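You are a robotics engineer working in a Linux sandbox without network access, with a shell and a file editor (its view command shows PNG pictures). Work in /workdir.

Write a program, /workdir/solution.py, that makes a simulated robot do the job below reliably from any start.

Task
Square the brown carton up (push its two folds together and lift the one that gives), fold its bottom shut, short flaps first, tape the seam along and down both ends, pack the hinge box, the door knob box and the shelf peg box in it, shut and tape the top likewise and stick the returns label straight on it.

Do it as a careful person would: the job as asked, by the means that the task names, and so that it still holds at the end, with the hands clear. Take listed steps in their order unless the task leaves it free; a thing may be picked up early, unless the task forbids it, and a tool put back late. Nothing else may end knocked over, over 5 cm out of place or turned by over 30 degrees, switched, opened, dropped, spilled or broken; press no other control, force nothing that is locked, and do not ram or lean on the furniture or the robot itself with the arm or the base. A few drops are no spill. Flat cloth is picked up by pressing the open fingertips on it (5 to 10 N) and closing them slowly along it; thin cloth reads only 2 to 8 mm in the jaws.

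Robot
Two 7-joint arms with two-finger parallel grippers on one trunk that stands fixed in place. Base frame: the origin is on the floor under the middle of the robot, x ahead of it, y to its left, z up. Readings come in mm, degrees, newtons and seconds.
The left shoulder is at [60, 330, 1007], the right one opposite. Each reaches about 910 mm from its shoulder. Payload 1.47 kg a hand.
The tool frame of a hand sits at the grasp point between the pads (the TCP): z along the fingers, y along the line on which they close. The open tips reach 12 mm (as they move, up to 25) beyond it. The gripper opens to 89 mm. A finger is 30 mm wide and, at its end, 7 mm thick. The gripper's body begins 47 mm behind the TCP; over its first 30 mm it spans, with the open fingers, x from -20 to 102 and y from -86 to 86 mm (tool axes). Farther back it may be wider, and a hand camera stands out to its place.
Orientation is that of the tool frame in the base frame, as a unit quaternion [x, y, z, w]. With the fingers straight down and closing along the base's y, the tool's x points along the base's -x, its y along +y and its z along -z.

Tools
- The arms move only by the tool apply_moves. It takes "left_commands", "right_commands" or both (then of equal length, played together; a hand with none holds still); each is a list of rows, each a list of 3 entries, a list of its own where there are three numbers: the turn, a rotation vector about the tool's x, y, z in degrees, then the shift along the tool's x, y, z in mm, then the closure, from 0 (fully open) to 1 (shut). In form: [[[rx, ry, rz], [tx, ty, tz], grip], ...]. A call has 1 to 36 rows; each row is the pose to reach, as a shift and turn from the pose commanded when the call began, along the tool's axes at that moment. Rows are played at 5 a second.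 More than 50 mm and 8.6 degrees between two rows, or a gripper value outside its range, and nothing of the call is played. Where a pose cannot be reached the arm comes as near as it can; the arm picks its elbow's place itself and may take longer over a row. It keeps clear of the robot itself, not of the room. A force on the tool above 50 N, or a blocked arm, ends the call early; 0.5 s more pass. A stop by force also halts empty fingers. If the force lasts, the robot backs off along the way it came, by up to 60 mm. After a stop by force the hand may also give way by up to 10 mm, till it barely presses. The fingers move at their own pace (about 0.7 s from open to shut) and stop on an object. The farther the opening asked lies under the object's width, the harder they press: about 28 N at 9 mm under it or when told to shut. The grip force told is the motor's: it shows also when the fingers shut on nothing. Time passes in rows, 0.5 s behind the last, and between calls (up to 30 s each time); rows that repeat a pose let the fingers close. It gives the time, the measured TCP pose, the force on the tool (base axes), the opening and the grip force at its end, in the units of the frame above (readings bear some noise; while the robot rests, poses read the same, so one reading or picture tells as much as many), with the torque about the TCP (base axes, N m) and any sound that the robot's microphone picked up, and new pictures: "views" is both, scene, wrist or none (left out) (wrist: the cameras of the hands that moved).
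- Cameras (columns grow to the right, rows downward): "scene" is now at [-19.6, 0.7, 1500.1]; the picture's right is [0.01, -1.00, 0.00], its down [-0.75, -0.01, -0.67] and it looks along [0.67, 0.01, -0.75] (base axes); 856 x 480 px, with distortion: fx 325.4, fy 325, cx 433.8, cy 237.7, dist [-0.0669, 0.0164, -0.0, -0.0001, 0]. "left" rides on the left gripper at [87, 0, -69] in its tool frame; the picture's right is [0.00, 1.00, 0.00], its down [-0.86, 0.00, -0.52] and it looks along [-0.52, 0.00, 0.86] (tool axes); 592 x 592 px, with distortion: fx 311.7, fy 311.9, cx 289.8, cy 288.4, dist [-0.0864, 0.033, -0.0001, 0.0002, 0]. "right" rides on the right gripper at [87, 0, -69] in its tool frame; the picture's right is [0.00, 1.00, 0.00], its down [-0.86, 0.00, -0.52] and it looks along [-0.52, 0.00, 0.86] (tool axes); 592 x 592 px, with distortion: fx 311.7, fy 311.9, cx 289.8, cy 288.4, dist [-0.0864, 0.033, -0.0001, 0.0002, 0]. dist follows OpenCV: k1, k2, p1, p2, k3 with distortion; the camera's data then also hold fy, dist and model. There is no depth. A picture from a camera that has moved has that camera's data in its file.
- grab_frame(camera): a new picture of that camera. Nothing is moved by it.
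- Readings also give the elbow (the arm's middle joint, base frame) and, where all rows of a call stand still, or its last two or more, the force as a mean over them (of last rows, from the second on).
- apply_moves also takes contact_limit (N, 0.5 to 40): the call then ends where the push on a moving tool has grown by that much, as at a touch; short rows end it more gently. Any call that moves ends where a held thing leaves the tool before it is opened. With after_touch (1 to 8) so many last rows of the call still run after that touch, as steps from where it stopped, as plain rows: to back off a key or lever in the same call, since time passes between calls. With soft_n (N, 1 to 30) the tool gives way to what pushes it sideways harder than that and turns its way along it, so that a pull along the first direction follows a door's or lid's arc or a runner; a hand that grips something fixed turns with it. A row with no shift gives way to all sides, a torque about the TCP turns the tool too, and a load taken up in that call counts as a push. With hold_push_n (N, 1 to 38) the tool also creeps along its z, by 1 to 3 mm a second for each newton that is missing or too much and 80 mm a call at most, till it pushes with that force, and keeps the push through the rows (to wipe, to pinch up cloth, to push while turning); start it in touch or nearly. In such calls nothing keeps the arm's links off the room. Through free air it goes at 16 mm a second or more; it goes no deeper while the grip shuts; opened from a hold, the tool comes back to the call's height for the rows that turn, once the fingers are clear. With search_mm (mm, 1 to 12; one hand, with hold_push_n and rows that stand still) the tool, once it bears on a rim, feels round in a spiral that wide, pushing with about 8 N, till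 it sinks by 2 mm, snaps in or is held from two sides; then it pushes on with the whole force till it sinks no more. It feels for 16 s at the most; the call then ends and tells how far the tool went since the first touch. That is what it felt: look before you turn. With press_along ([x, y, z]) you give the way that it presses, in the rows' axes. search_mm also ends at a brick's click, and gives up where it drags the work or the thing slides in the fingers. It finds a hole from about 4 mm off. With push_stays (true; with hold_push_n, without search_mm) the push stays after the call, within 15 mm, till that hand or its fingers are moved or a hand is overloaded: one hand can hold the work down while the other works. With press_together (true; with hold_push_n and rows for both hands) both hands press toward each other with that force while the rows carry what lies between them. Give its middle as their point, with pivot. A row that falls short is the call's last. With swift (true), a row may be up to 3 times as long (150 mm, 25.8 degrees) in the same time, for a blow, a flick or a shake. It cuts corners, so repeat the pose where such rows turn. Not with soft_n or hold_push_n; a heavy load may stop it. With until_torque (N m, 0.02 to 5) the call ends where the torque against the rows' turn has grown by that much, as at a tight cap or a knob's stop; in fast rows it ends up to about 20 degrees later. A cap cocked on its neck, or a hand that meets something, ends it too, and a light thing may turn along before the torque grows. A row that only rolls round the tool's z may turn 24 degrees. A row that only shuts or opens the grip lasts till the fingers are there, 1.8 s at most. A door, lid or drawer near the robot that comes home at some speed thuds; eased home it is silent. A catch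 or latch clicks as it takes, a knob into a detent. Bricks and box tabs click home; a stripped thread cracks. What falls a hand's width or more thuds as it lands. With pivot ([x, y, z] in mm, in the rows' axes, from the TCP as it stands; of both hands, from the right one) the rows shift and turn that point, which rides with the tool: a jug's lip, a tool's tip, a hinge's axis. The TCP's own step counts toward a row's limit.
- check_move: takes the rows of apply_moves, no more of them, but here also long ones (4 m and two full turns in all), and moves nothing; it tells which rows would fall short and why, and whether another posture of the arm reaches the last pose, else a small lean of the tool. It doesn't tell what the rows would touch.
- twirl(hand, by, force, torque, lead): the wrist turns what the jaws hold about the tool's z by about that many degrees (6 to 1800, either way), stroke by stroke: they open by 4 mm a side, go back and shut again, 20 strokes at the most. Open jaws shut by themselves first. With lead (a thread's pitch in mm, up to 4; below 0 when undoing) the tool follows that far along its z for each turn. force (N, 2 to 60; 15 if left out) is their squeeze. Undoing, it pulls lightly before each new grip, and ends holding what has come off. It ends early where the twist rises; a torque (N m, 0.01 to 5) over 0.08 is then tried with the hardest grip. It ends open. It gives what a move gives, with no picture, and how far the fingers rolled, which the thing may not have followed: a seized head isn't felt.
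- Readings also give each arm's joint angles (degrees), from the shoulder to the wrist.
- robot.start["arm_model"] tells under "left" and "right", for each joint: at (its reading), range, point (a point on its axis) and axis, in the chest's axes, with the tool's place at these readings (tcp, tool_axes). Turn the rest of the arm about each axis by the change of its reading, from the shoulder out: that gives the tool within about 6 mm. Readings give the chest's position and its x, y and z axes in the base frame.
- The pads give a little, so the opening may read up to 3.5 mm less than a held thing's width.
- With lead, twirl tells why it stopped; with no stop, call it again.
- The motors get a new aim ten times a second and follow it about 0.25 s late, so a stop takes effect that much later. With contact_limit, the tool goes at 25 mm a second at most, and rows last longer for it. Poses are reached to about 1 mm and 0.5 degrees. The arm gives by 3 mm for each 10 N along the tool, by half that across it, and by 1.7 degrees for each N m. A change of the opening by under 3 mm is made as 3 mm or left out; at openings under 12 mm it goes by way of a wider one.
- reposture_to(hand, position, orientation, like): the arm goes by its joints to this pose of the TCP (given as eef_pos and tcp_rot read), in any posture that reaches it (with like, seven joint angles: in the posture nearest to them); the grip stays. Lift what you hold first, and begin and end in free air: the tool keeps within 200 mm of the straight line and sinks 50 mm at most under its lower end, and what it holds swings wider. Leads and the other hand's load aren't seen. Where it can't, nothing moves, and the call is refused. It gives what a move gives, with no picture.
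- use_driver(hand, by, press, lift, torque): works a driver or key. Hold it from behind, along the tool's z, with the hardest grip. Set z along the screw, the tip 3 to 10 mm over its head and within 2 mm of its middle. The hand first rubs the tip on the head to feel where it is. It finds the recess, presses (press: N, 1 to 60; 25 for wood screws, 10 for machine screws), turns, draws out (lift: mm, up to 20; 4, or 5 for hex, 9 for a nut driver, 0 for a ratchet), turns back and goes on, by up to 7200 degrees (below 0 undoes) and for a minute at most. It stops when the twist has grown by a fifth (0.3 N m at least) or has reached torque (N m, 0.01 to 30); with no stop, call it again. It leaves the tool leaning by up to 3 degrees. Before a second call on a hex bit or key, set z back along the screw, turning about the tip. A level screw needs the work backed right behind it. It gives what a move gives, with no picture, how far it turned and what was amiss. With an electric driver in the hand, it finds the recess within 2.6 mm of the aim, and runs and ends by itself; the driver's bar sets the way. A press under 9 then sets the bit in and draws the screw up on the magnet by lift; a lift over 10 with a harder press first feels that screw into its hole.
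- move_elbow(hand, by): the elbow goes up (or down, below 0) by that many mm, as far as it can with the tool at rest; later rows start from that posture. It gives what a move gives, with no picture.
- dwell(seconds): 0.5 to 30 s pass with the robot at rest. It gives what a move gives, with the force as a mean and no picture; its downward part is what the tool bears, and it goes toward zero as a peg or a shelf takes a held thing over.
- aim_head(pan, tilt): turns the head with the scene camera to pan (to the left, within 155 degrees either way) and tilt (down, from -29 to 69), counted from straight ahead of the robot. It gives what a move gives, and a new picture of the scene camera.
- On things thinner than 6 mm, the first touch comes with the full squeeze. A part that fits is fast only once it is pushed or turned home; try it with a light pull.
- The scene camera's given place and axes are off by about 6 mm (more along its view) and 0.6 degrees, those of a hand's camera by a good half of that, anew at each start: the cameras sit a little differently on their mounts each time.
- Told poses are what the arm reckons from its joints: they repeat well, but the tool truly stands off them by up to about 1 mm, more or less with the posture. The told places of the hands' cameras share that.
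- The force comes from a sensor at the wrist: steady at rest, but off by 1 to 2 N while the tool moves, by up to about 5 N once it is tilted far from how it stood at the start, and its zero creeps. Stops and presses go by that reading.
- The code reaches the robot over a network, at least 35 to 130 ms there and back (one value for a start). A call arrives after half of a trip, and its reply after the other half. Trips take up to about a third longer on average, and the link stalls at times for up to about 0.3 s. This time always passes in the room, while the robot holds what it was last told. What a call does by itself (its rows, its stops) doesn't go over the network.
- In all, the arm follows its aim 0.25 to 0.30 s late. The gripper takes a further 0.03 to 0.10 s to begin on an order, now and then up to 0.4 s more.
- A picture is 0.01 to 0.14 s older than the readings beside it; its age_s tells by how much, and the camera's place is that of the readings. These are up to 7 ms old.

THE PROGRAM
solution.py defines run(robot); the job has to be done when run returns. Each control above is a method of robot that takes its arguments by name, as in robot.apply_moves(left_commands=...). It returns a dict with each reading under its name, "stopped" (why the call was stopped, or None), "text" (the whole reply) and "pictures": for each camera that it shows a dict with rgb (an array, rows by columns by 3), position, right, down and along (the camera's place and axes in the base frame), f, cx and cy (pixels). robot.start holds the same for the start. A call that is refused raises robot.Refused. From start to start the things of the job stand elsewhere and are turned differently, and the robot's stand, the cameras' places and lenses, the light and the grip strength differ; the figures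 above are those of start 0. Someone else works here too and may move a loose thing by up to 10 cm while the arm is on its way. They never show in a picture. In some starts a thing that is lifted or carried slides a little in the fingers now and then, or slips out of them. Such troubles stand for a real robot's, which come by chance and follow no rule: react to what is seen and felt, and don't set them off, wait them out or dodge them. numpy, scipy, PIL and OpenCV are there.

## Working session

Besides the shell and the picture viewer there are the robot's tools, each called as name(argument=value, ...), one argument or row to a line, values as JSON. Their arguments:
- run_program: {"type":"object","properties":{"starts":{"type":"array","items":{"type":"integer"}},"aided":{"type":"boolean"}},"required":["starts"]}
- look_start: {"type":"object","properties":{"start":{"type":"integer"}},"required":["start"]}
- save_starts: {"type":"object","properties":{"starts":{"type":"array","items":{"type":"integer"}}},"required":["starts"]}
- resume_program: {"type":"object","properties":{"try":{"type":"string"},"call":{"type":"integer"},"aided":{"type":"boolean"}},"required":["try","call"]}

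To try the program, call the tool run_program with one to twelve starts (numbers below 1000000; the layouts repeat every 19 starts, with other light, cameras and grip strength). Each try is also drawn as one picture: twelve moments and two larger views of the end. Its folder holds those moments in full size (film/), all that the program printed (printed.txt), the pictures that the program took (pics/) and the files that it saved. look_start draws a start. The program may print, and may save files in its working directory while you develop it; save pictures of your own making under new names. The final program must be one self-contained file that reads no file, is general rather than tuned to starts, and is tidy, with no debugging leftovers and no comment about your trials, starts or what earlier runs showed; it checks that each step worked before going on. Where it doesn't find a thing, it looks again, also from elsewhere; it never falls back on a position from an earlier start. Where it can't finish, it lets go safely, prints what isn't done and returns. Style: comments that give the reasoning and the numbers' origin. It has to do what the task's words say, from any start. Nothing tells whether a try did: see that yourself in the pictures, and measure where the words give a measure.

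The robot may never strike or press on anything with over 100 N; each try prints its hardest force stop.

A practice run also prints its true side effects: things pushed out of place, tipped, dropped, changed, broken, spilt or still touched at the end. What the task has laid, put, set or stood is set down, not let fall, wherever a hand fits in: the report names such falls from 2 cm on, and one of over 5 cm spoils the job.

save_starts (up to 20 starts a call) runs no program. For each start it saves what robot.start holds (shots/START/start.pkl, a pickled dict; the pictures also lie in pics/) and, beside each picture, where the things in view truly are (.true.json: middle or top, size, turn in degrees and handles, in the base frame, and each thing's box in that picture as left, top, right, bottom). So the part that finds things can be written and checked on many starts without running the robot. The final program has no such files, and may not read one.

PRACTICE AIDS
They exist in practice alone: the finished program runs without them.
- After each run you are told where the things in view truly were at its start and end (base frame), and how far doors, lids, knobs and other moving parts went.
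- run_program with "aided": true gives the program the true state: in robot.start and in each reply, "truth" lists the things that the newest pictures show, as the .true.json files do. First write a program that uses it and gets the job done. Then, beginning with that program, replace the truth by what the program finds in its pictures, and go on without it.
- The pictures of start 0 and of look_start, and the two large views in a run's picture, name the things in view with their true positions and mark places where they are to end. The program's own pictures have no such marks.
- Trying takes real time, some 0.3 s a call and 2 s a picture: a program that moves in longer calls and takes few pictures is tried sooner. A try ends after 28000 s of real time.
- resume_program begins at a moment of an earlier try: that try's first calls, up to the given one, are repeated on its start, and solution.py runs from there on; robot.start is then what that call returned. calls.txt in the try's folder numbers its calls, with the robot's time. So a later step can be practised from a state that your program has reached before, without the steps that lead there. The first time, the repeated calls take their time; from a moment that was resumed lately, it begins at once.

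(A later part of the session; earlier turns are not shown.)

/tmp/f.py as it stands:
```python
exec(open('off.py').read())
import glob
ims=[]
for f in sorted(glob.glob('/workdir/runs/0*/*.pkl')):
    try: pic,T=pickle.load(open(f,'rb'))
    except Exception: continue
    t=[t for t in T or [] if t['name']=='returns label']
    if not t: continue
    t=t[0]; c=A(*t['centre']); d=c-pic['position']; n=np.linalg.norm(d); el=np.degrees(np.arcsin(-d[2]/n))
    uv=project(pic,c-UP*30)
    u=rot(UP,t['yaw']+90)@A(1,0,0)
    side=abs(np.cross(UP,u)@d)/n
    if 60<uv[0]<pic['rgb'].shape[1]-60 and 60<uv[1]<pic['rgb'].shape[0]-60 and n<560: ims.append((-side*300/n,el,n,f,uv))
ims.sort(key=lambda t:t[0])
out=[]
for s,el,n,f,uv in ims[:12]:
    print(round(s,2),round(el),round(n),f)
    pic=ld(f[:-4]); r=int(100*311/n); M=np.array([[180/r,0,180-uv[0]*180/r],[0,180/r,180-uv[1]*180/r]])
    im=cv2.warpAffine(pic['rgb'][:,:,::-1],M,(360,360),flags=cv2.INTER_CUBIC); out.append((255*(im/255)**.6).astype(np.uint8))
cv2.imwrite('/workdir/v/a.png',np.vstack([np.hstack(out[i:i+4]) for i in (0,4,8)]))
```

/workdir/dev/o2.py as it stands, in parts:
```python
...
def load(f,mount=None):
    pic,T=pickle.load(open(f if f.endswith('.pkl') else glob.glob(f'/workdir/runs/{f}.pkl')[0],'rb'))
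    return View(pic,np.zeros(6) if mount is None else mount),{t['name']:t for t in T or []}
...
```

```bash
cd /workdir/dev; for f in e21 e22 e25 e27 e28 e29 e30 e31 s1; do echo "#### $f"; cat $f.py; done; cat o2.py lay.py
```

```text
#### e21
def run(robot):
    b = Bot(robot); b.grip['left'] = 1
    b.go('left', b.cmd['left'][0] + A(0, 60, 140))
    Gm = rot(UP, 10); H = A(573, -589, 749)
    gp, gR = A(35.3, -.2, .2), grip_in_gun(47, 35)[1]
    p, R = H + Gm @ gp, Gm @ gR
    b.go('right', p + A(0, 0, 280), R, step=25, turn=6); print(b.q('right'))
    b.go('right', p + A(0, 0, 30), step=25); b.go('right', p - A(0, 0, 5), step=3, contact_limit=3); b.say('down', ['right']); show(b)
    b.go('right', g=.4); b.say('open', ['right']); print(extra(b)); b.go('right', p + A(0, 0, 200), g=.4); show(b)
    c, yaw = carton(b); c[2] = 832; print(c, yaw)
    X, Y = A(1, 0, 0), A(0, 1, 0)
    def spin(h, psi, gap=0):
        e = rot(UP, psi) @ X; l = np.cross(UP, e); sg = SIDE[h]
        return side_grip(c + sg * (51 * (X - e) + (79 + gap) * l), -sg * Y, UP, 45, 0)
    for h in SIDE:
        p, R, g = spin(h, yaw, 30)
        b.repost(h, p + UP * 170, R)
    b.go2(*[spin(h, yaw, 30) for h in SIDE], step=30); b.go2(*[spin(h, yaw) for h in SIDE], step=6); b.say('at'); show(b)
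    b.play({h: [spin(h, a) for a in np.linspace(yaw, 0, 12)] for h in SIDE}); b.say('spun'); show(b)
    for half in (77, 75):
        b.go2(*[side_grip(c, -SIDE[h] * Y, UP, 45, half) for h in SIDE]); b.say(f'half {half}')
    P = {h: flip_path(h, c, Y, 1, 75) for h in SIDE}
    for k0, k1 in ((0, 4), (4, 12), (12, 22), (22, 32), (32, 42), (42, 53)):
        b.play({h: P[h][k0:k1] for h in SIDE}); b.say(f'{k1}'); show(b)
    print(b.q('left'), b.q('right'))
#### e22
def spread_pose(hinge, out, phi, r, lam):
    t, l = np.radians(phi), np.radians(lam)
    along = UP * np.cos(t) + out * np.sin(t); nrm = -out * np.cos(t) + UP * np.sin(t)
    R = frame(-UP * np.cos(l) - out * np.sin(l), out)
    return tip(hinge + r * along + nrm * (2 + 13 * abs(nrm @ R[:, 0])), R), R, 1
def run(robot):
    b = Bot(robot); X, Y = A(1, 0, 0), A(0, 1, 0)
    c = A(598, -124, 932)
    for h in SIDE: b.cmd[h] = side_grip(c, -SIDE[h] * Y, -UP, -65, 75)[:2]
    b.go2(*[(b.cmd[h][0] - UP * 125,) for h in SIDE], step=25); b.say('low')
    for k in range(3):
        b.go2(*[(b.cmd[h][0] - UP * 7,) for h in SIDE], step=4); b.say('low')
    show(b)
    b.go2(*[(b.cmd[h][0] + SIDE[h] * Y * 20,) for h in SIDE], step=7); print(extra(b))
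    b.go2(*[(b.cmd[h][0] + UP * 130, None, 1) for h in SIDE]); show(b)
    T = {t['name']: t for t in b.truth}
    for k, t in T.items(): print(k, t.get('centre', t.get('top')), t.get('size'), t.get('yaw'), t.get('now'))
    c = (A(*T['brown carton left wall']['centre']) + A(*T['brown carton right wall']['centre'])) / 2; c[2] = 825
    at = lambda h, a: spread_pose(c + SIDE[h] * 77 * Y, SIDE[h] * Y, a, 55, 20)
    b.go2(*[(at(h, -14)[0] + UP * 45, at(h, -14)[1]) for h in SIDE]); b.go2(*[at(h, -14) for h in SIDE], step=15); show(b)
    for a0, a1 in ((-14, 30), (30, 70), (70, 102), (102, 20)):
        b.play({h: [at(h, a) for a in np.linspace(a0, a1, 8)[1:]] for h in SIDE}); b.say(f'phi {a1}'); show(b)
    b.go2(*[(b.cmd[h][0] + UP * 150 + SIDE[h] * Y * 30,) for h in SIDE]); show(b)
    b.go('right', A(520, -450, 1080))
#### e25
def run(robot):
    b = Bot(robot); X, Y = A(1, 0, 0), A(0, 1, 0)
    c = A(591, -146, 0); b.go('left', b.cmd['left'][0] + UP * 60)
    def find(name, cam='left'):
        b.snap(cam); return [t for t in b.truth if t['name'] == name][0]
    for name, s, floor, tilt in (('door knob box', 33, 729, 9), ('shelf peg box', 0, 765, 0)):
        t = find(name, 'scene' if 'peg' in name else 'left')
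        for z in (1000, 900, 830)['knob' in name:]:
            L, W, H = t['size']; u = rot(UP, t['yaw']) @ X
            if u[1] > 0: u = -u
            R = frame(-UP * np.cos(.1) + u * np.sin(.1), u)
            top = A(*t['centre'][:2], 720 + H); p = tip(top - UP * 16, R, 24.5)
            if z == 1000: b.repost('left', A(*p[:2], z), R)
            else: b.go('left', A(*p[:2], z), R, G(W + 24))
            t = find(name); print(z, t['centre'], t['yaw'])
        b.go('left', p, step=15); b.say('at', ['left'])
        b.go('left', g=G(W - 6)); b.say('grip', ['left']); print(b.last['left_grasp_force'])
        b.go('left', p + UP * 40, step=15); b.go('left', A(*p[:2], 940)); b.say('up', ['left'])
        R2 = rot(Y, -tilt) @ frame(-UP * np.cos(.1) - Y * np.sin(.1), -Y)
        Q = R2 @ R.T
        p2 = c + X * s + Y * 6 + UP * floor + Q @ (p - A(*top[:2], 720))
        R1 = frame(-UP * np.cos(.25) - Y * np.sin(.25), -Y)
        b.go('left', A(*c[:2], 940) + 12 * Y, R1); b.go('left', A(*p2[:2], 850), R2, step=20); b.go('left', p2 + UP * 22, step=20); b.say('in', ['left']); print(b.q('left'))
        b.go('left', p2 - UP * 10, step=3, contact_limit=1.5); b.say('touch', ['left']); print(b.cmd['left'][0] - p2)
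        b.go('left', g=G(W + 7)); b.go('left', b.cmd['left'][0] - 30 * R2[:, 2], step=10); b.go('left', A(*c[:2], 940) + 12 * Y, R1); b.snap('left', name[:4]); print(extra(b))
        print([(t['name'], t['centre'], t['yaw'], t['tilt']) for t in b.truth if 'box' in t['name'] or t['name'] == 'brown carton'])
        b.go('left', A(420, 300, 1080))
    show(b)
    t = find('returns label', 'scene'); print(t)
    for k, (d, dist) in enumerate(((A(.5, -.3, -1), 200), (A(1, -.6, -.35), 230), (A(.1, -1, -.35), 230))):
        p, R = look_pose(A(*t['centre']) - UP * 10, d, dist, UP if k else X)
        b.repost('left', p + UP * 130, R); b.go('left', p + UP * 20); b.snap('left', f'lab{k}'); b.go('left', p + UP * 130)
#### e27
def label_R(u, pitch, side=1):
    t = np.radians(pitch); return frame(u * np.cos(t) - UP * np.sin(t), side * np.cross(UP, u))
def run(robot):
    b = Bot(robot); X, Y = A(1, 0, 0), A(0, 1, 0)
    c = A(791, 58, 795); u = rot(UP, -121 + 90) @ X; v = np.cross(UP, u)
    R = label_R(u, 25); p = tip(c - 39 * u, R)
    print(natural('left', p, R), natural('left', p, label_R(u, 25, -1)))
    b.go('left', g=G(30)); robot.aim_head(pan=5, tilt=45)
    b.repost('left', p - 60 * u + UP * 200, R); b.go('left', p - 60 * u + UP * 15); b.snap('left'); print(b.q('left'))
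    b.go('left', p - 25 * u, step=15); b.snap('left'); b.go('left', p, step=8); b.snap('left'); b.say('at', ['left'])
    b.go('left', g=1); b.snap('left'); b.say('shut', ['left'])
    for k, (s, z, pitch) in enumerate(((0, 10, 20), (8, 30, 20), (25, 60, 20), (30, 100, 20), (0, 140, 20), (0, 160, 50))):
        R = label_R(u, pitch); b.go('left', tip(c + (s - 39) * u + UP * z, R), R, step=6); b.snap('left'); b.say('lift', ['left']); print(extra(b), [t for t in b.truth if 'label' in t['name']])
    b.snap('scene')
#### e28
def hold_pose(hinge, out, e, phi, r, w, lam):
    t = np.radians(phi)
    along = UP * np.cos(t) - out * np.sin(t); nrm = out * np.cos(t) + UP * np.sin(t)
    R = frame(-UP * np.cos(np.radians(lam)) + e * np.sin(np.radians(lam)), -e)
    return tip(hinge + r * along + 2 * nrm - out * (w / 2) + UP * 15 * np.sin(np.radians(lam)), R), R, G(w)
def where(b):
    T = {t['name']: t for t in b.truth}; t = T['brown carton']; yaw = t['yaw'] + 180
    e = rot(UP, yaw) @ A(1, 0, 0); l = np.cross(UP, e); th = np.radians(87.4)
    c = A(*t['centre']) + 77 * (l * np.sin(th) - e * np.cos(th)); c[2] = 0
    return c, (yaw + 180) % 360 - 180, e, l
def run(robot):
    b = Bot(robot); X, Y = A(1, 0, 0), A(0, 1, 0); show(b)
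    c, yaw, e, l = where(b); print(c, yaw)
    goal = A(590, -130, 0)
    RL = frame(-UP - .25 * l, -l); RR = frame(-UP + .1 * l, l)
    pl, pr = tip(c - 112 * e + UP * 862, RL), tip(c + 112 * e + UP * 862, RR)
    b.repost('left', pl + UP * 130, RL); b.repost('right', pr + UP * 130, RR)
    b.go2((pl + UP * 70, RL, G(40)), (pr + UP * 70, RR, G(40))); b.go2((pl,), (pr,), step=15); b.go2((None, None, 1), (None, None, 1)); b.say('pinch'); print(b.q('left'), b.q('right'))
    b.play({h: arc(*b.cmd[h], c, UP, -39 - yaw, goal - c) for h in SIDE}); b.say('spun'); print(b.q('left'), b.q('right'))
    b.go2((None, None, G(30)), (None, None, G(30))); b.go2(*[(b.cmd[h][0] + UP * 90,) for h in SIDE]); show(b)
    c, yaw, e, l = where(b); print(c, yaw)
    out = {'left': -e, 'right': e}
    hinge = {h: c + UP * 820 + out[h] * 112 for h in out}
    at = lambda h, a: flap_pose(hinge[h], out[h], a, 56, np.interp(a, [0, 70, 115, 160], [3, 18, 18, 8]))
    for h in out: print(h, [natural(h, *at(h, a)[:2])[1].round(1) for a in (-15, 0, 45, 90, 120, 160)], natural(h, *at(h, 0)[:2])[0])
    b.go2(*[(at(h, -15)[0] + A(0, 0, 80), at(h, -15)[1], 1) for h in out]); print(b.q('left'), b.q('right'))
    b.go2(*[at(h, -15) for h in out], step=20)
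    for a0, a1 in ((-15, 40), (40, 90), (90, 130), (130, 160), (160, 120), (120, 70)):
        b.play({h: [at(h, a) for a in np.linspace(a0, a1, 8)[1:]] for h in out}); b.say(f'phi {a1}'); show(b)
    b.go2(*[(b.cmd[h][0] + A(0, 0, 120) + 20 * out[h],) for h in out]); show(b)
    c, yaw, e, l = where(b); print(c, yaw); c[2] = 823
    def L(a):
        p, R, g = hold_pose(c - 75 * e + 77 * l, l, e, max(a, 0), 57, 34, 15); return p + l * max(-a, 0) * 1.5 - UP * max(-a, 0) * .6, R, g
    def Rr(a):
        p, R, g = flap_pose(c - 5 * e - 77 * l, -l, max(a, 0), 52, 35); return p - l * max(-a, 0) * 1.3 - UP * max(-a, 0) * .6, R, g
    b.go('right', Rr(-55)[0] + UP * 150, Rr(-55)[1]); b.go('left', L(-55)[0] + UP * 150, L(-55)[1], G(34)); print(b.q('left'), b.q('right'))
    b.go2(L(-55), Rr(-55), step=20); show(b)
    cur = (-55, -55)
    for nxt in ((-25, -25), (0, 0), (15, 15), (40, 45), (45, 90), (70, 94), (90, 94), (97, 94)):
        s = np.linspace(cur, nxt, 7)[1:]; cur = nxt
        b.play({'left': [L(a) for a in s[:, 0]], 'right': [Rr(a) for a in s[:, 1]]}); b.say(f'{nxt}'); show(b)
    b.go('right', b.cmd['right'][0] - 60 * l + A(0, 0, 100)); b.go('left', b.cmd['left'][0] - A(0, 0, 10)); b.say('held'); show(b)
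#### e29
def where(b):
    T = {t['name']: t for t in b.truth}; t = T['brown carton']; yaw = t['yaw'] + 180
    e = rot(UP, yaw) @ A(1, 0, 0); l = np.cross(UP, e); th = np.radians(89)
    c = A(*t['centre']) + 77 * (l * np.sin(th) - e * np.cos(th)); c[2] = 0
    return c, (yaw + 180) % 360 - 180, e, l
def run(robot):
    b = Bot(robot); b.grip['left'] = G(34)
    b.go('left', b.cmd['left'][0] - A(0, 0, 9)); b.say('hold'); show(b)
    c, yaw, e, l = where(b); c[2] = 825; d = -e; print(c, yaw)
    b.go('right', b.cmd['right'][0] + A(0, -80, 100)); b.repost('right', A(560, -480, 1050), FW)
    Gm = rot(UP, 10); H = A(573, -589, 749)
    gp, gR = grip_in_gun(47, 35)
    p0, R0 = H + Gm @ gp, Gm @ gR
    b.go('right', p0 + A(0, 0, 150), R0)
    b.go('right', p0 + A(0, 0, 20), g=.4); b.go('right', p0 - A(0, 0, 6), step=2, contact_limit=2)
    b.go('right', g=1); b.go('right'); b.say('grip', ['right'])
    gp = Gm.T @ (b.pose('right')[0] - H); print(gp)
    b.go('right', p0 + A(0, 0, 50), step=8); b.go('right', p0 + A(0, 0, 280), step=25)
    at = lambda s, z, beta: (*tool_for(c + e * s + UP * z, gun_R(d, beta), gp, gR), 1)
    def rep(tag, pic=True):
        B = np.column_stack([e, l, UP])
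        print(tag, 'F', b.force('right') @ B, 'err', (b.pose('right')[0] - b.cmd['right'][0]) @ B, 'FL', b.force('left') @ B, 'q', b.q('right'), extra(b))
        if pic: show(b)
    b.go('right', *at(190, 90, 30), step=20, turn=5); b.go('right', *at(150, 20, 15), step=20, turn=4)
    b.go('right', *at(140, -55, 8), step=15); rep('out')
    b.go('right', *at(116, -55, 8), step=4); rep('press', 0)
    b.go('right', *at(116, -3, 8), step=6); rep('z 0', 0)
    b.play({'right': [at(113 + 3 * np.cos(t), -3 + 6 * np.sin(t), 8 + 5 * t) for t in np.linspace(0, np.pi / 2, 8)]}); rep('edge', 0)
    b.go('right', *at(90, 3, 20), step=6); b.go('right', *at(50, 3, 25), step=6); rep('s 50')
    try: b.go('left', b.cmd['left'][0] - 10 * e + 20 * l + A(0, 0, 70))
    except SystemExit: pass
    R = frame(-l - UP * .9, UP); p = tip(c + l * 58 - 30 * e + UP * 9, R)
    b.go('left', p + 90 * l + UP * 170, g=1); b.repost('left', p + 90 * l + UP * 170, R); b.go('left', p + UP * 20); b.go('left', p - UP * 10, step=8); rep('anchor'); print(b.q('left'))
    for s, be in ((0, 30), (-50, 40), (-100, 45), (-114, 48)):
        b.go('right', *at(s, 4, be), step=6); rep(f's {s}', s == -50)
    b.play({'right': [at(-114 - 17 * np.sin(t), -6 + 11 * np.cos(t), 48 + 3 * t) for t in np.linspace(0, np.pi / 2, 8)]}); rep('edge', 0)
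    b.go('right', *at(-131, -15, 52), step=5); b.go('right', *at(-122, -17, 52), step=5); rep('press', 0)
    b.go('right', *at(-122, -55, 52), step=5); rep('z -55')
    b.go('right', *at(-150, -55, 52), step=5); rep('off', 0)
    b.go('right', *at(-200, -40, 52), step=10); rep('off')
    b.go('right', *at(-235, 0, 52), step=10); rep('off')
    b.go('right', *at(-235, 80, 45), step=15); rep('off')
    b.go('left', b.cmd['left'][0] + A(0, 60, 140))
    p, R = H + Gm @ gp, Gm @ gR
    b.go('right', p + A(0, 0, 280), R, step=25, turn=6)
    b.go('right', p + A(0, 0, 30), step=25); b.go('right', p - A(0, 0, 5), step=3, contact_limit=3)
    b.go('right', g=.4); b.go('right', p + A(0, 0, 280), g=.4); show(b)
    for k, (s, dd) in enumerate(((-112, e - .8 * UP), (112, -e * .45 - UP))):
        p, R = look_pose(c + s * e - UP * 20, dd, 260, UP if k == 0 else e); b.repost('left' if k == 0 else 'right', p, R); b.snap('left' if k == 0 else 'right')
#### e30
def run(robot):
    b = Bot(robot); b.grip['left'] = 1
    c, yaw = A(601.1, -120.2, 825), -35
    e = rot(UP, yaw) @ A(1, 0, 0); l = np.cross(UP, e); d = -e
    Gm = rot(UP, 10); H = A(573, -589, 749)
    gp, gR = A(35.3, -1.5, .1), grip_in_gun(47, 35)[1]
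    p0, R0 = H + Gm @ gp, Gm @ gR
    at = lambda s, z, beta: (*tool_for(c + e * s + UP * z, gun_R(d, beta), gp, gR), 1)
    b.cmd['right'] = at(50, 3, 25)[:2]
    def rep(tag, pic=True):
        B = np.column_stack([e, l, UP])
        print(tag, 'F', b.force('right') @ B, 'err', (b.pose('right')[0] - b.cmd['right'][0]) @ B, 'FL', b.force('left') @ B, 'q', b.q('right'), extra(b))
        if pic: show(b)
    R = frame(-l - UP * 1.1 + .3 * e, -e); p = tip(c + l * 58 - 30 * e + UP * 5, R)
    print(natural('left', p + UP * 60, R), b.q('left'))
    b.go('left', p + UP * 60 + 20 * l, R); b.go('left', p + UP * 20); b.go('left', p - UP * 10, step=8); rep('anchor'); print(b.q('left'))
    for s, be in ((0, 30), (-50, 40), (-100, 45), (-114, 48)):
        b.go('right', *at(s, 4, be), step=6); rep(f's {s}', s == -50)
    b.play({'right': [at(-114 - 17 * np.sin(t), -6 + 11 * np.cos(t), 48 + 3 * t) for t in np.linspace(0, np.pi / 2, 8)]}); rep('edge', 0)
    b.go('right', *at(-131, -15, 52), step=5); b.go('right', *at(-122, -17, 52), step=5); rep('press', 0)
    b.go('right', *at(-122, -55, 52), step=5); rep('z -55')
    b.go('right', *at(-150, -55, 52), step=5); rep('off', 0)
    b.go('right', *at(-200, -40, 52), step=10); rep('off')
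    b.go('right', *at(-235, 0, 52), step=10); rep('off')
    b.go('right', *at(-235, 80, 45), step=15); rep('off')
    b.go('left', b.cmd['left'][0] + A(-60, 60, 120))
    p, R = H + Gm @ gp, Gm @ gR
    b.go('right', p + A(0, 0, 280), R, step=25, turn=6)
    b.go('right', p + A(0, 0, 30), step=25); b.go('right', p - A(0, 0, 5), step=3, contact_limit=3)
    b.go('right', g=.4); b.go('right', p + A(0, 0, 280), g=.4); show(b)
    p, R = look_pose(c + 112 * e - UP * 20, -e * .45 - UP, 220, e); print(natural('right', p, R)); b.go('right', p, R, 0); b.snap('right')
#### e31
def run(robot):
    b = Bot(robot); b.grip['left'] = 1
    c, yaw = A(601.1, -120.2, 825), -35
    e = rot(UP, yaw) @ A(1, 0, 0); l = np.cross(UP, e); d = -e
    Gm = rot(UP, 10); H = A(573, -589, 749)
    gp, gR = A(35.3, -1.5, .1), grip_in_gun(47, 35)[1]
    at = lambda s, z, beta: (*tool_for(c + e * s + UP * z, gun_R(d, beta), gp, gR), 1)
    p, R = H + Gm @ gp, Gm @ gR
    for w in (at(-100, 60, 45), at(0, 60, 30), at(150, 60, 20), (p + UP * 280, R)):
        b.go('right', *w, step=25, turn=6); print(b.q('right'))
    b.go('right', p + A(0, 0, 30), step=25); b.go('right', p - A(0, 0, 5), step=3, contact_limit=3)
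    b.go('right', g=.4); b.go('right', p + A(0, 0, 280), g=.4); show(b)
    b.repost('left', A(450, 250, 1050), FW)
    p, R = look_pose(c + 112 * e - UP * 40, -e * .5 + .9 * l - .7 * UP, 220, UP); print(natural('right', p, R)); b.go('right', p + UP * 100, R, 0); b.go('right', p); b.snap('right'); b.go('right', p + UP * 100 + A(-100, -100, 0))
    p, R = look_pose(c - 112 * e - UP * 30, e - .9 * UP, 220, UP); print(natural('left', p, R)); b.go('left', p + UP * 100, R, 0); b.go('left', p); b.snap('left'); b.go('left', p + UP * 150)
#### s1
def run(robot):
    b = Bot(robot)
    def view(h, yaw, dx=0, dy=0, tilt=0):
        cam = A(600 + dx, (150 if h == 'left' else -380) + dy, 1190)
        Q = rot(UP, yaw)
        return look_pose(cam, Q @ rot([0, 1, 0], -tilt) @ -UP, 0, Q @ A(1, 0, 0))
    for h in SIDE:
        b.go(h, A(b.cmd[h][0][0], b.cmd[h][0][1], max(1080, b.cmd[h][0][2])))
    for h in SIDE: b.repost(h, *view(h, 0)); print(b.q(h))
    for k, a in enumerate(((0,), (50, -40, 50, 8), (-50, -40, -50, 8))):
        if k: b.go2(view('left', *a), view('right', *a)); print(b.q('left'), b.q('right'))
        b.snap('left', f'L{k}'); b.snap('right', f'R{k}')
    b.go2((A(380, 520, 1100), FW), (A(380, -620, 1100), FW)); print(b.q('left'), b.q('right'))
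    robot.aim_head(pan=-12, tilt=50); b.snap('scene', 'S')
import pickle,glob,time,sys
for f in sorted(glob.glob('/workdir/src/0*.py')): exec(open(f).read())
np.set_printoptions(precision=1, suppress=True, linewidth=200)
START=pickle.load(open('/workdir/shots/0/start.pkl','rb')); ARM={h:Arm(START,h) for h in HANDS}
def load(f,mount=None):
    pic,T=pickle.load(open(f if f.endswith('.pkl') else glob.glob(f'/workdir/runs/{f}.pkl')[0],'rb'))
    return View(pic,np.zeros(6) if mount is None else mount),{t['name']:t for t in T or []}
def tile(ims,cols,scale=1,name='a'):
    h=max(i.shape[0] for i in ims); w=max(i.shape[1] for i in ims)
    ims=[cv2.copyMakeBorder(i,0,h-i.shape[0],0,w-i.shape[1],0) for i in ims]; ims+=[ims[0]*0]*(-len(ims)%cols)
    im=np.vstack([np.hstack(ims[i:i+cols]) for i in range(0,len(ims),cols)])
    cv2.imwrite(f'/workdir/v/{name}.png',cv2.resize(im,None,fx=scale,fy=scale,interpolation=cv2.INTER_AREA if scale<1 else cv2.INTER_CUBIC))
def draw(v,things,scale=1,crop=None):
    im=cv2.resize(v.picture['rgb'][:,:,::-1],None,fx=scale,fy=scale,interpolation=cv2.INTER_CUBIC); P=[]
    for t in things:
        w,n,seen,s=t.edges_in(v,3); px=v.pixels(w@np.vstack(t.corners())); P.append(px)
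        for p,q,k in zip(px,seen,s): cv2.circle(im,tuple(((p+.5)*scale-.5).round().astype(int)),1,(0,255,0) if k>.5 and norm(p-q)<1.5 else (255,0,255),-1)
    if crop:
        P=np.vstack(P); a=np.maximum(P.min(0)-crop,0)*scale; b=(P.max(0)+crop)*scale; im=im[int(a[1]):int(b[1]),int(a[0]):int(b[0])]
    return im
def true_things(T):
    o={}; t=T['brown carton']; o['flat']=flat_carton(*(vec(*t['centre'])+75*heading(t['yaw']))[:2],t['yaw'])
    t=T['returns label']; o['label']=label_on_feeder(*t['centre'][:2],t['yaw']+90)
    t=T['red tape gun']; o['gun']=tape_gun(*t['handles'][0][:2],t['yaw'])
    for n in BOXES: t=T[n]; o[n]=small_box(n,*t['centre'][:2],t['yaw'])
    return o
def survey_set(s,names):
    M={k:np.zeros(6) for k in 'LRS'}; V={}; T={}
    for n in ('L0','L1','L2','R0','R1','R2','S'):
        v,t=load(f'02[45]_start{s}/{n}',M[n[0]]); T.update(t)
        if n in names: V[n]=v
    return M,V,T
import json,glob,numpy as np,cv2
def things(s):
    T={}
    import pickle
    for f in sorted(glob.glob(f'/workdir/runs/02[45]_start{s+19}/*.pkl')):
        for t in pickle.load(open(f,'rb'))[1]: T.setdefault(t['name'],t)
    for f in sorted(glob.glob(f'/workdir/shots/{s}/pics/*.true.json')):
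        d=json.load(open(f)); d=d if isinstance(d,list) else d.get('things',d)
        for t in d: T.setdefault(t['name'],t)
    return T
if __name__=='__main__':
  ims=[]
  k=0.29
  for s in range(19):
    T=things(s); im=np.full((230,380,3),255,np.uint8)
    P=lambda x,y:(int(150-y*k),int(230-(x-330)*k))
    def box(c,l,w,yaw,col,off=0):
        a=np.radians(yaw);u=np.array([np.cos(a),np.sin(a)]);v=np.array([-u[1],u[0]]);c=np.array(c[:2])+off*u
        cv2.polylines(im,[np.array([P(*(c+i*u*l/2+j*v*w/2)) for i,j in((1,1),(1,-1),(-1,-1),(-1,1))])],True,col,1)
    for y in range(-700,501,100): cv2.line(im,P(330,y),P(1100,y),(235,235,235) if y else (190,190,190))
    for x in range(400,1101,100): cv2.line(im,P(x,600),P(x,-800),(235,235,235) if x!=600 else (190,190,190))
    o=[]
    for n,col in(('hinge box',(255,0,0)),('door knob box',(0,160,0)),('shelf peg box',(0,0,255)),('returns label',(0,0,0)),('carton leaflet',(150,150,150)),('label feeder',(0,0,0))):
        if n in T: t=T[n]; box(t['centre'],*t['size'][:2],t['yaw'],col)
    t=T['brown carton']; box(t['centre'],370,251,t['yaw'],(0,120,180),75); o.append(f"C{t['centre'][:2]} {t['yaw']}")
    if 'red tape gun' in T:
        t=T['red tape gun']; box(t['centre'],320,110,t['yaw'],(200,0,200)); o.append(f"G{t['centre'][:2]} {t['yaw']}")
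        cv2.line(im,P(t['centre'][0]-207,500),P(t['centre'][0]-207,-800),(0,200,200))
    t=T.get('returns label'); o.append(t and f"L{t['centre'][:2]} {t['yaw']}")
    t=T.get('carton leaflet'); o.append(t and f"P{t['centre'][:2]} {t['yaw']} {t['size']}")
    print(s,*o)
    cv2.putText(im,str(s),(4,18),0,.6,(0,0,0),2); cv2.rectangle(im,(0,0),(379,229),(0,0,0)); ims.append(im)
  ims.append(ims[0]*0+255)
  cv2.imwrite('/workdir/v/lay.png',np.vstack([np.hstack(ims[i:i+4]) for i in range(0,20,4)]))
```

View /workdir/v/lay.png

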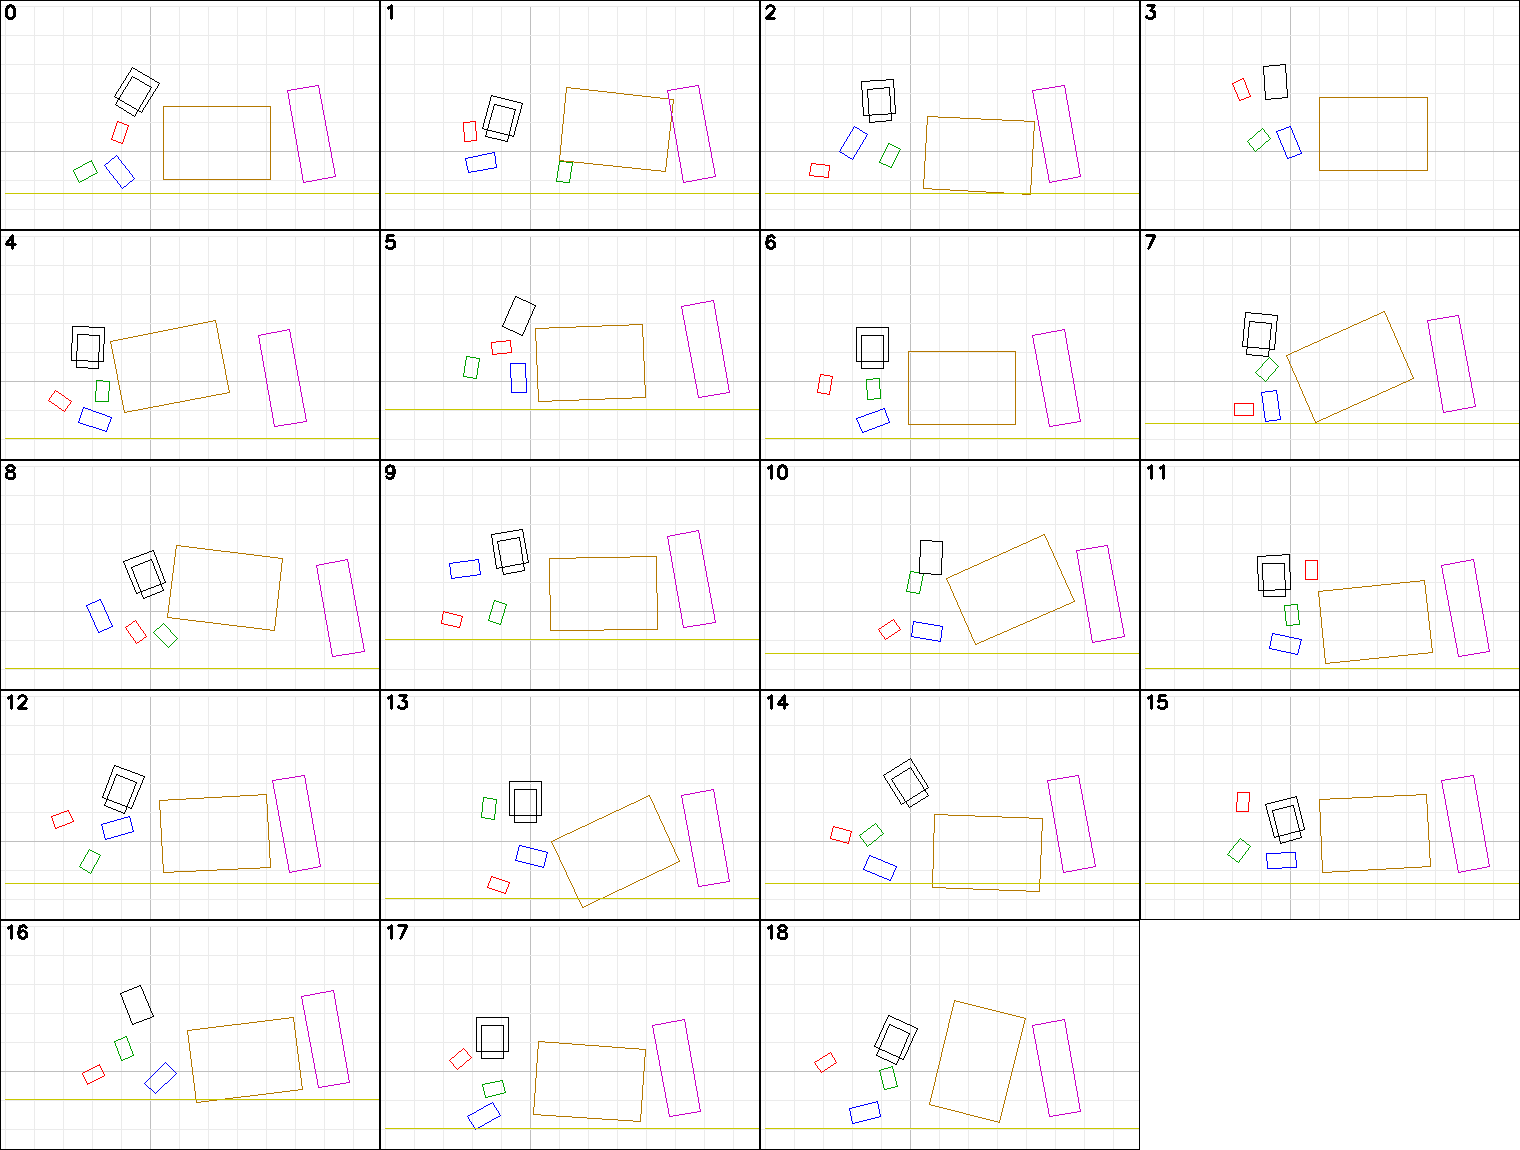

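View /workdir/start0/pics/000_scene.png

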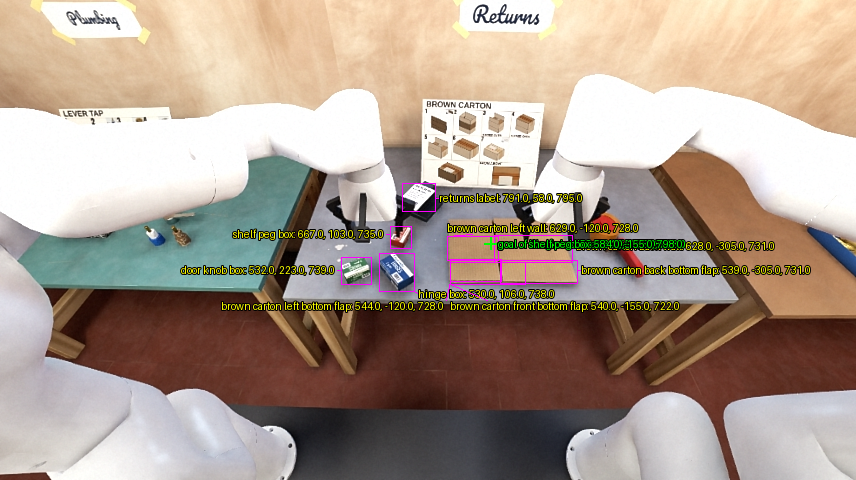

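```bash
cd /workdir; nproc; free -g | head -2; ls runs | tr '\n' ' '; cat dev/mont.py; cat dev/e14.py dev/e20.py | head -80
```

```text
2
               total        used        free      shared  buff/cache   available
Mem:               3           0           3           0           0           3
002_start18 003_start0 004_start0 005_start0 006_start0 007_start0 008_start0 009_start0 010_start0 011_start0 012_start0 013_start0 014_start0 015_start0 016_start0 017_start0 018_start0 019_start0 020_start0 021_start0 022_start0 023_start0 024_start19 024_start20 024_start21 024_start22 024_start23 024_start24 024_start25 024_start26 024_start27 024_start28 024_start29 024_start30 025_start31 025_start32 025_start33 025_start34 025_start35 025_start36 025_start37 026_start0 027_start0 028_start0 029_start0 030_start0 031_start0 032_start0 033_start0 034_start0 035_start0 036_start0 037_start0 038_start0 039_start0 040_start0 041_start0 042_start0 043_start0 044_start0 045_start0 046_start0 047_start0 048_start0 049_start0 050_start0 051_start0 052_start0 import sys,cv2,numpy as np,glob,os
# usage: mont.py out cols scale files...
out,cols,sc=sys.argv[1],int(sys.argv[2]),float(sys.argv[3])
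ims=[]
for f in sys.argv[4:]:
    crop=None
    if '@' in f: f,c=f.split('@'); crop=list(map(int,c.split(',')))
    im=cv2.imread(f) if os.path.exists(f) else None
    if im is None: continue
    if crop: im=im[crop[1]:crop[3],crop[0]:crop[2]]
    im=cv2.resize(im,None,fx=sc,fy=sc,interpolation=cv2.INTER_CUBIC if sc>1 else cv2.INTER_AREA)
    cv2.putText(im,os.path.basename(f)[:-4],(4,16),0,0.55,(0,0,0),3);cv2.putText(im,os.path.basename(f)[:-4],(4,16),0,0.55,(0,255,255),1)
    ims.append(im)
if not ims: ims=[np.zeros((40,40,3),np.uint8)]
H=max(i.shape[0] for i in ims);W=max(i.shape[1] for i in ims)
ims=[np.pad(i,((0,H-i.shape[0]),(0,W-i.shape[1]),(0,0))) for i in ims]
while len(ims)%cols: ims.append(ims[0]*0)
cv2.imwrite('/workdir/v/'+out+'.png',np.vstack([np.hstack(ims[k:k+cols]) for k in range(0,len(ims),cols)]))
def run(robot):
    b = Bot(robot); b.grip['left'] = G(34)
    b.go('left', b.cmd['left'][0] - A(0, 0, 12)); b.say('hold'); show(b)
    c, yaw = carton(b); c[2] = 899; print(c, yaw)
    e = rot(UP, yaw) @ A(1, 0, 0); d = -e; l = np.cross(UP, e)
    gp, gR = A(35.3, -.2, .2), grip_in_gun(47, 35)[1]
    at = lambda s, z, beta: (*tool_for(c + e * s + UP * z, gun_R(d, beta), gp, gR), 1)
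    b.go('right', *at(150, 20, 15), step=20, turn=4)
    b.go('right', *at(140, -55, 8), step=15); b.say('out'); print(b.q('right'))
    def rep(tag, pic=None):
        b.say(tag); print('    M', b.moment('right').round(2).tolist(), b.q('right'), b.last['text'][-200:].replace('\n', ' ') if 'sound' in b.last['text'] else '')
        if pic: show(b, cam=pic)
    for s in (126, 121, 116):
        b.go('right', *at(s, -55, 8), step=4); b.say(f's {s}')
    b.go('right', *at(116, -3, 8), step=6); rep('z 0')
    b.play({'right': [at(113 + 3 * np.cos(t), -3 + 6 * np.sin(t), 8 + 5 * t) for t in np.linspace(0, np.pi / 2, 8)]}); rep('edge')
    b.go('right', *at(90, 3, 20), step=6); b.go('right', *at(50, 3, 25), step=6); rep('s 50', 'scene')
    b.go('left', b.cmd['left'][0] - 30 * e + 50 * l + A(0, 0, 110)); show(b); b.say('off')
    b.go('left', A(520, 130, 1080))
    p, R = look_pose(c - 100 * e - A(0, 0, 30), -l + .15 * e - .4 * UP, 280, UP)
    b.repost('left', p, R); b.snap('left')
    for s, be in ((0, 30), (-50, 40), (-100, 45)):
        b.go('right', *at(s, 4, be), step=6); rep(f's {s}', 'left')
    show(b)
def run(robot):
    b = Bot(robot); b.grip['left'] = 1
    c, yaw = A(597, -125, 899), -34
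    e = rot(UP, yaw) @ A(1, 0, 0); d = -e; l = np.cross(UP, e)
    gp, gR = A(35.3, -.2, .2), grip_in_gun(47, 35)[1]
    at = lambda s, z, beta: (*tool_for(c + e * s + UP * z, gun_R(d, beta), gp, gR), 1)
    def blade(s, z, beta):
        o = gun_R(d, beta) @ A(10.5, -25, 0); return at(s + o @ e, z + o[2], beta)
    def rep(tag, pic=None):
        print(tag, 'F', b.force('right') @ np.column_stack([e, l, UP]), 'err', (b.pose('right')[0] - b.cmd['right'][0]) @ np.column_stack([e, l, UP]), extra(b))
        if pic: b.snap(pic)
    rep('start', 'left')
    b.go('right', *at(-134, -20, 52), step=5); rep('off')
    b.go('right', *blade(-124, -36, 50), step=5); rep('down', 'left')
    for be in (44, 38, 32, 26, 20):
        b.go('right', *blade(-119, -36, be), turn=2); rep(f'beta {be}', 'left')
    for s, z in ((-116, -36), (-113, -36), (-113, -42), (-130, -45)):
        b.go('right', *blade(s, z, 24), step=4); rep(f'pull {z}', 'left')
```

```bash
cd /workdir; python3 - <<'E'
import json,glob
d=json.load(open(glob.glob('shots/0/pics/*scene*.true.json')[0]))
d=d if isinstance(d,list) else d.get('things',d)
for t in d: print({k:v for k,v in t.items() if k!='box'})
E
ls v; ls runs/052_start0 runs/051_start0; tail -12 runs/051_start0/calls.txt | cut -c1-150; cat runs/047_start0/log.txt runs/048_start0/log.txt | cut -c1-260 | tail -30
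```

```text
{'name': 'brown carton', 'centre': [629.0, -155.0, 722.0], 'size': [220.0, 101.0, 4.0], 'yaw': -90.0, 'tilt': 0, 'foot_top_z': [720.0, 723.0]}
{'name': 'hinge box', 'centre': [530.0, 106.0, 738.0], 'size': [100.0, 52.0, 36.0], 'yaw': -142.0, 'tilt': 0, 'foot_top_z': [720.0, 756.0]}
{'name': 'brown carton inside', 'top': [584.0, -155.0, 798.0], 'size': [208.0, 138.0], 'yaw': -90.0}
{'name': 'door knob box', 'centre': [532.0, 223.0, 739.0], 'size': [70.0, 45.0, 38.0], 'yaw': 119.0, 'tilt': 0, 'foot_top_z': [720.0, 758.0]}
{'name': 'shelf peg box', 'centre': [667.0, 103.0, 735.0], 'size': [65.0, 42.0, 30.0], 'yaw': 161.0, 'tilt': 0, 'foot_top_z': [720.0, 750.0]}
{'name': 'returns label', 'centre': [791.0, 58.0, 795.0], 'size': [76.0, 114.0, 0.0], 'yaw': -121.0, 'tilt': 0, 'foot_top_z': [794.0, 796.0]}
{'name': 'brown carton back bottom flap', 'centre': [539.0, -305.0, 731.0], 'handles': [[510.0, -340.0, 731.0]], 'moves': 'turns', 'axis': [0.0, -1.0, 0.0], 'pivot': [578.0, -305.0, 731.0], 'now': 0.0, 'shut_open': [90.0, 0.0]}
{'name': 'brown carton front bottom flap', 'centre': [540.0, -155.0, 722.0], 'handles': [[510.0, -119.0, 722.0]], 'moves': 'turns', 'axis': [0.0, 1.0, 0.0], 'pivot': [578.0, -155.0, 722.0], 'now': 0.0, 'shut_open': [90.0, 0.0]}
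{'name': 'brown carton left bottom flap', 'centre': [544.0, -120.0, 728.0], 'handles': [[514.0, -144.0, 729.0]], 'moves': 'turns', 'axis': [0.0, -1.0, 0.03], 'pivot': [582.0, -120.0, 728.0], 'now': 0.0, 'shut_open': [90.0, 0.0]}
{'name': 'brown carton back wall', 'centre': [628.0, -305.0, 731.0], 'moves': 'turns', 'axis': [-1.0, 0.0, 0.0], 'pivot': [628.0, -415.0, 729.0], 'now': 178.0, 'shut_open': [90.0, 0.0]}
{'name': 'brown carton left wall', 'centre': [629.0, -120.0, 728.0], 'moves': 'turns', 'axis': [-1.0, 0.0, 0.0], 'pivot': [628.0, -195.0, 729.0], 'now': 2.0, 'shut_open': [90.0, 0.0]}
a.png
b.png
card.png
lay.png
ov0.png
ov18.png
ov9.png
runs/051_start0:
001_scene.pkl
001_scene.png
002_scene.pkl
002_scene.png
003_scene.pkl
003_scene.png
004_scene.pkl
004_scene.png
005_scene.pkl
005_scene.png
006_scene.pkl
006_scene.png
calls.txt
film
film.png
log.txt
pics
printed.txt
solution.py

runs/052_start0:
calls.txt
film
film.png
log.txt
printed.txt
solution.py
426 601.5 s apply_moves
427 601.6 s grab_frame
428 603.5 s apply_moves
429 605.3 s apply_moves
430 605.4 s grab_frame
431 607.3 s apply_moves
432 607.4 s grab_frame
433 609.5 s apply_moves
434 609.6 s grab_frame
435 611.2 s apply_moves
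436 618.6 s apply_moves
437 619.4 s apply_moves
[796.3 176.8 846.2] (array([-12.7,  81.7,  47.4,  26.9,   2.3,  86.1,  80.2]), np.float64(62.488828104009315))
IK residual left 87.09330300307253
REFUSED it found no way there; nothing moved
(array([  0.1,  56.9,  16.6, 103.2, -20.1, -40.5,  83.3]), np.float64(0.008269633582084416)) (array([  -8.2,   59.6,   29. ,  104.5,  -14.1,  -38.6, -111.5]), np.float64(0.006201213245828619))
[ -5.2  49.1  18.7 118.6 -19.9 -47.1  80.3]
at t=481.9 | l p=[737.8  90.4 805.1] e=[ 0.   0.4 -0.7] F=[ 0.1  1.2 -0.1] w=30.0
shut t=483.3 | l p=[739.7  89.3 812.7] e=[ 1.9 -0.7  6.9] F=[-1.4  1.   6.9]
lift t=485.2 | l p=[736.7  91.1 814.5] e=[-0.3  0.7  0.8] F=[0.  2.6 0.2]
 [{'name': 'returns label', 'centre': [790.0, 59.0, 804.0], 'size': [76.0, 114.0, 0.0], 'yaw': -121.0, 'tilt': 6, 'foot_top_z': [795.0, 813.0]}, {'name': 'label feeder', 'centre': [813.0, 45.0, 757.0], 'size': [110.0, 118.0, 75.0], 'yaw': -121.0, 'tilt': 0, 'f
lift t=487.6 | l p=[744.4  86.7 833. ] e=[ 0.5  0.4 -0.7] F=[-0.1  1.1  0. ]
 [{'name': 'returns label', 'centre': [796.0, 56.0, 813.0], 'size': [76.0, 114.0, 0.0], 'yaw': -121.0, 'tilt': 20, 'foot_top_z': [795.0, 832.0]}, {'name': 'label feeder', 'centre': [813.0, 45.0, 757.0], 'size': [110.0, 118.0, 75.0], 'yaw': -121.0, 'tilt': 0, '
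lift t=489.6 | l p=[758.4  77.6 863. ] e=[-0.1  0.  -0.7] F=[-0.2  1.4 -0.5]
 [{'name': 'returns label', 'centre': [805.0, 49.0, 832.0], 'size': [76.0, 114.0, 0.0], 'yaw': -121.0, 'tilt': 35, 'foot_top_z': [802.0, 862.0]}, {'name': 'label feeder', 'centre': [813.0, 45.0, 757.0], 'size': [110.0, 118.0, 75.0], 'yaw': -121.0, 'tilt': 0, '
lift t=491.7 | l p=[762.5  75.6 903.8] e=[-0.2  0.6  0.1] F=[-0.2  1.2 -0.1]
 [{'name': 'returns label', 'centre': [809.0, 48.0, 872.0], 'size': [76.0, 114.0, 0.0], 'yaw': -121.0, 'tilt': 36, 'foot_top_z': [842.0, 902.0]}, {'name': 'label feeder', 'centre': [813.0, 45.0, 757.0], 'size': [110.0, 118.0, 75.0], 'yaw': -121.0, 'tilt': 0, '
lift t=494.3 | l p=[737.2  90.5 943.1] e=[ 0.2  0.1 -0.6] F=[0.3 1.1 0.1]
 [{'name': 'returns label', 'centre': [783.0, 63.0, 912.0], 'size': [76.0, 114.0, 0.0], 'yaw': -121.0, 'tilt': 35, 'foot_top_z': [882.0, 942.0]}, {'name': 'label feeder', 'centre': [813.0, 45.0, 757.0], 'size': [110.0, 118.0, 75.0], 'yaw': -121.0, 'tilt': 0, '
lift t=496.3 | l p=[743.6  86.7 974. ] e=[ 0.1  0.2 -0.5] F=[0.1 1.  0. ]
 [{'name': 'returns label', 'centre': [774.0, 68.0, 922.0], 'size': [76.0, 114.0, 0.0], 'yaw': -121.0, 'tilt': 59, 'foot_top_z': [874.0, 970.0]}, {'name': 'label feeder', 'centre': [813.0, 45.0, 757.0], 'size': [110.0, 118.0, 75.0], 'yaw': -121.0, 'tilt': 0, '
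```

View /workdir/v/card.png

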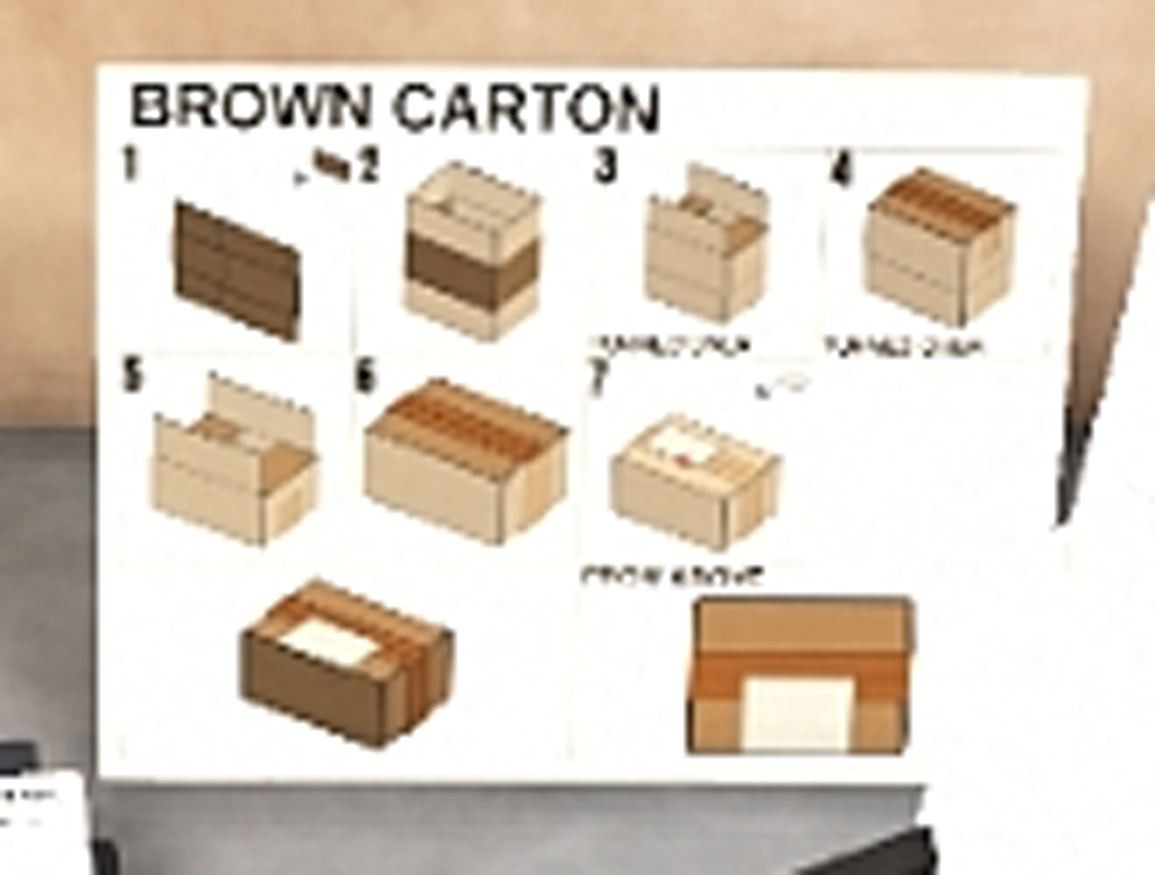

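```bash
cd /workdir; ls runs/046_start0/*.png runs/048_start0/*.png | tr '\n' ' '; python3 dev/mont.py a 3 0.8 runs/046_start0/lab0.png runs/046_start0/lab1.png runs/046_start0/lab2.png runs/048_start0/003_left.png runs/048_start0/008_left.png runs/024_start19/R0.png
```

```text
runs/046_start0/001_left.png runs/046_start0/002_left.png runs/046_start0/003_left.png runs/046_start0/005_scene.png runs/046_start0/006_left.png runs/046_start0/007_left.png runs/046_start0/008_left.png runs/046_start0/010_scene.png runs/046_start0/011_scene.png runs/046_start0/door.png runs/046_start0/film.png runs/046_start0/lab0.png runs/046_start0/shel.png runs/048_start0/001_left.png runs/048_start0/002_left.png runs/048_start0/003_left.png runs/048_start0/004_left.png runs/048_start0/005_left.png runs/048_start0/006_left.png runs/048_start0/007_left.png runs/048_start0/008_left.png runs/048_start0/009_left.png runs/048_start0/010_left.png runs/048_start0/011_scene.png runs/048_start0/film.png 
```

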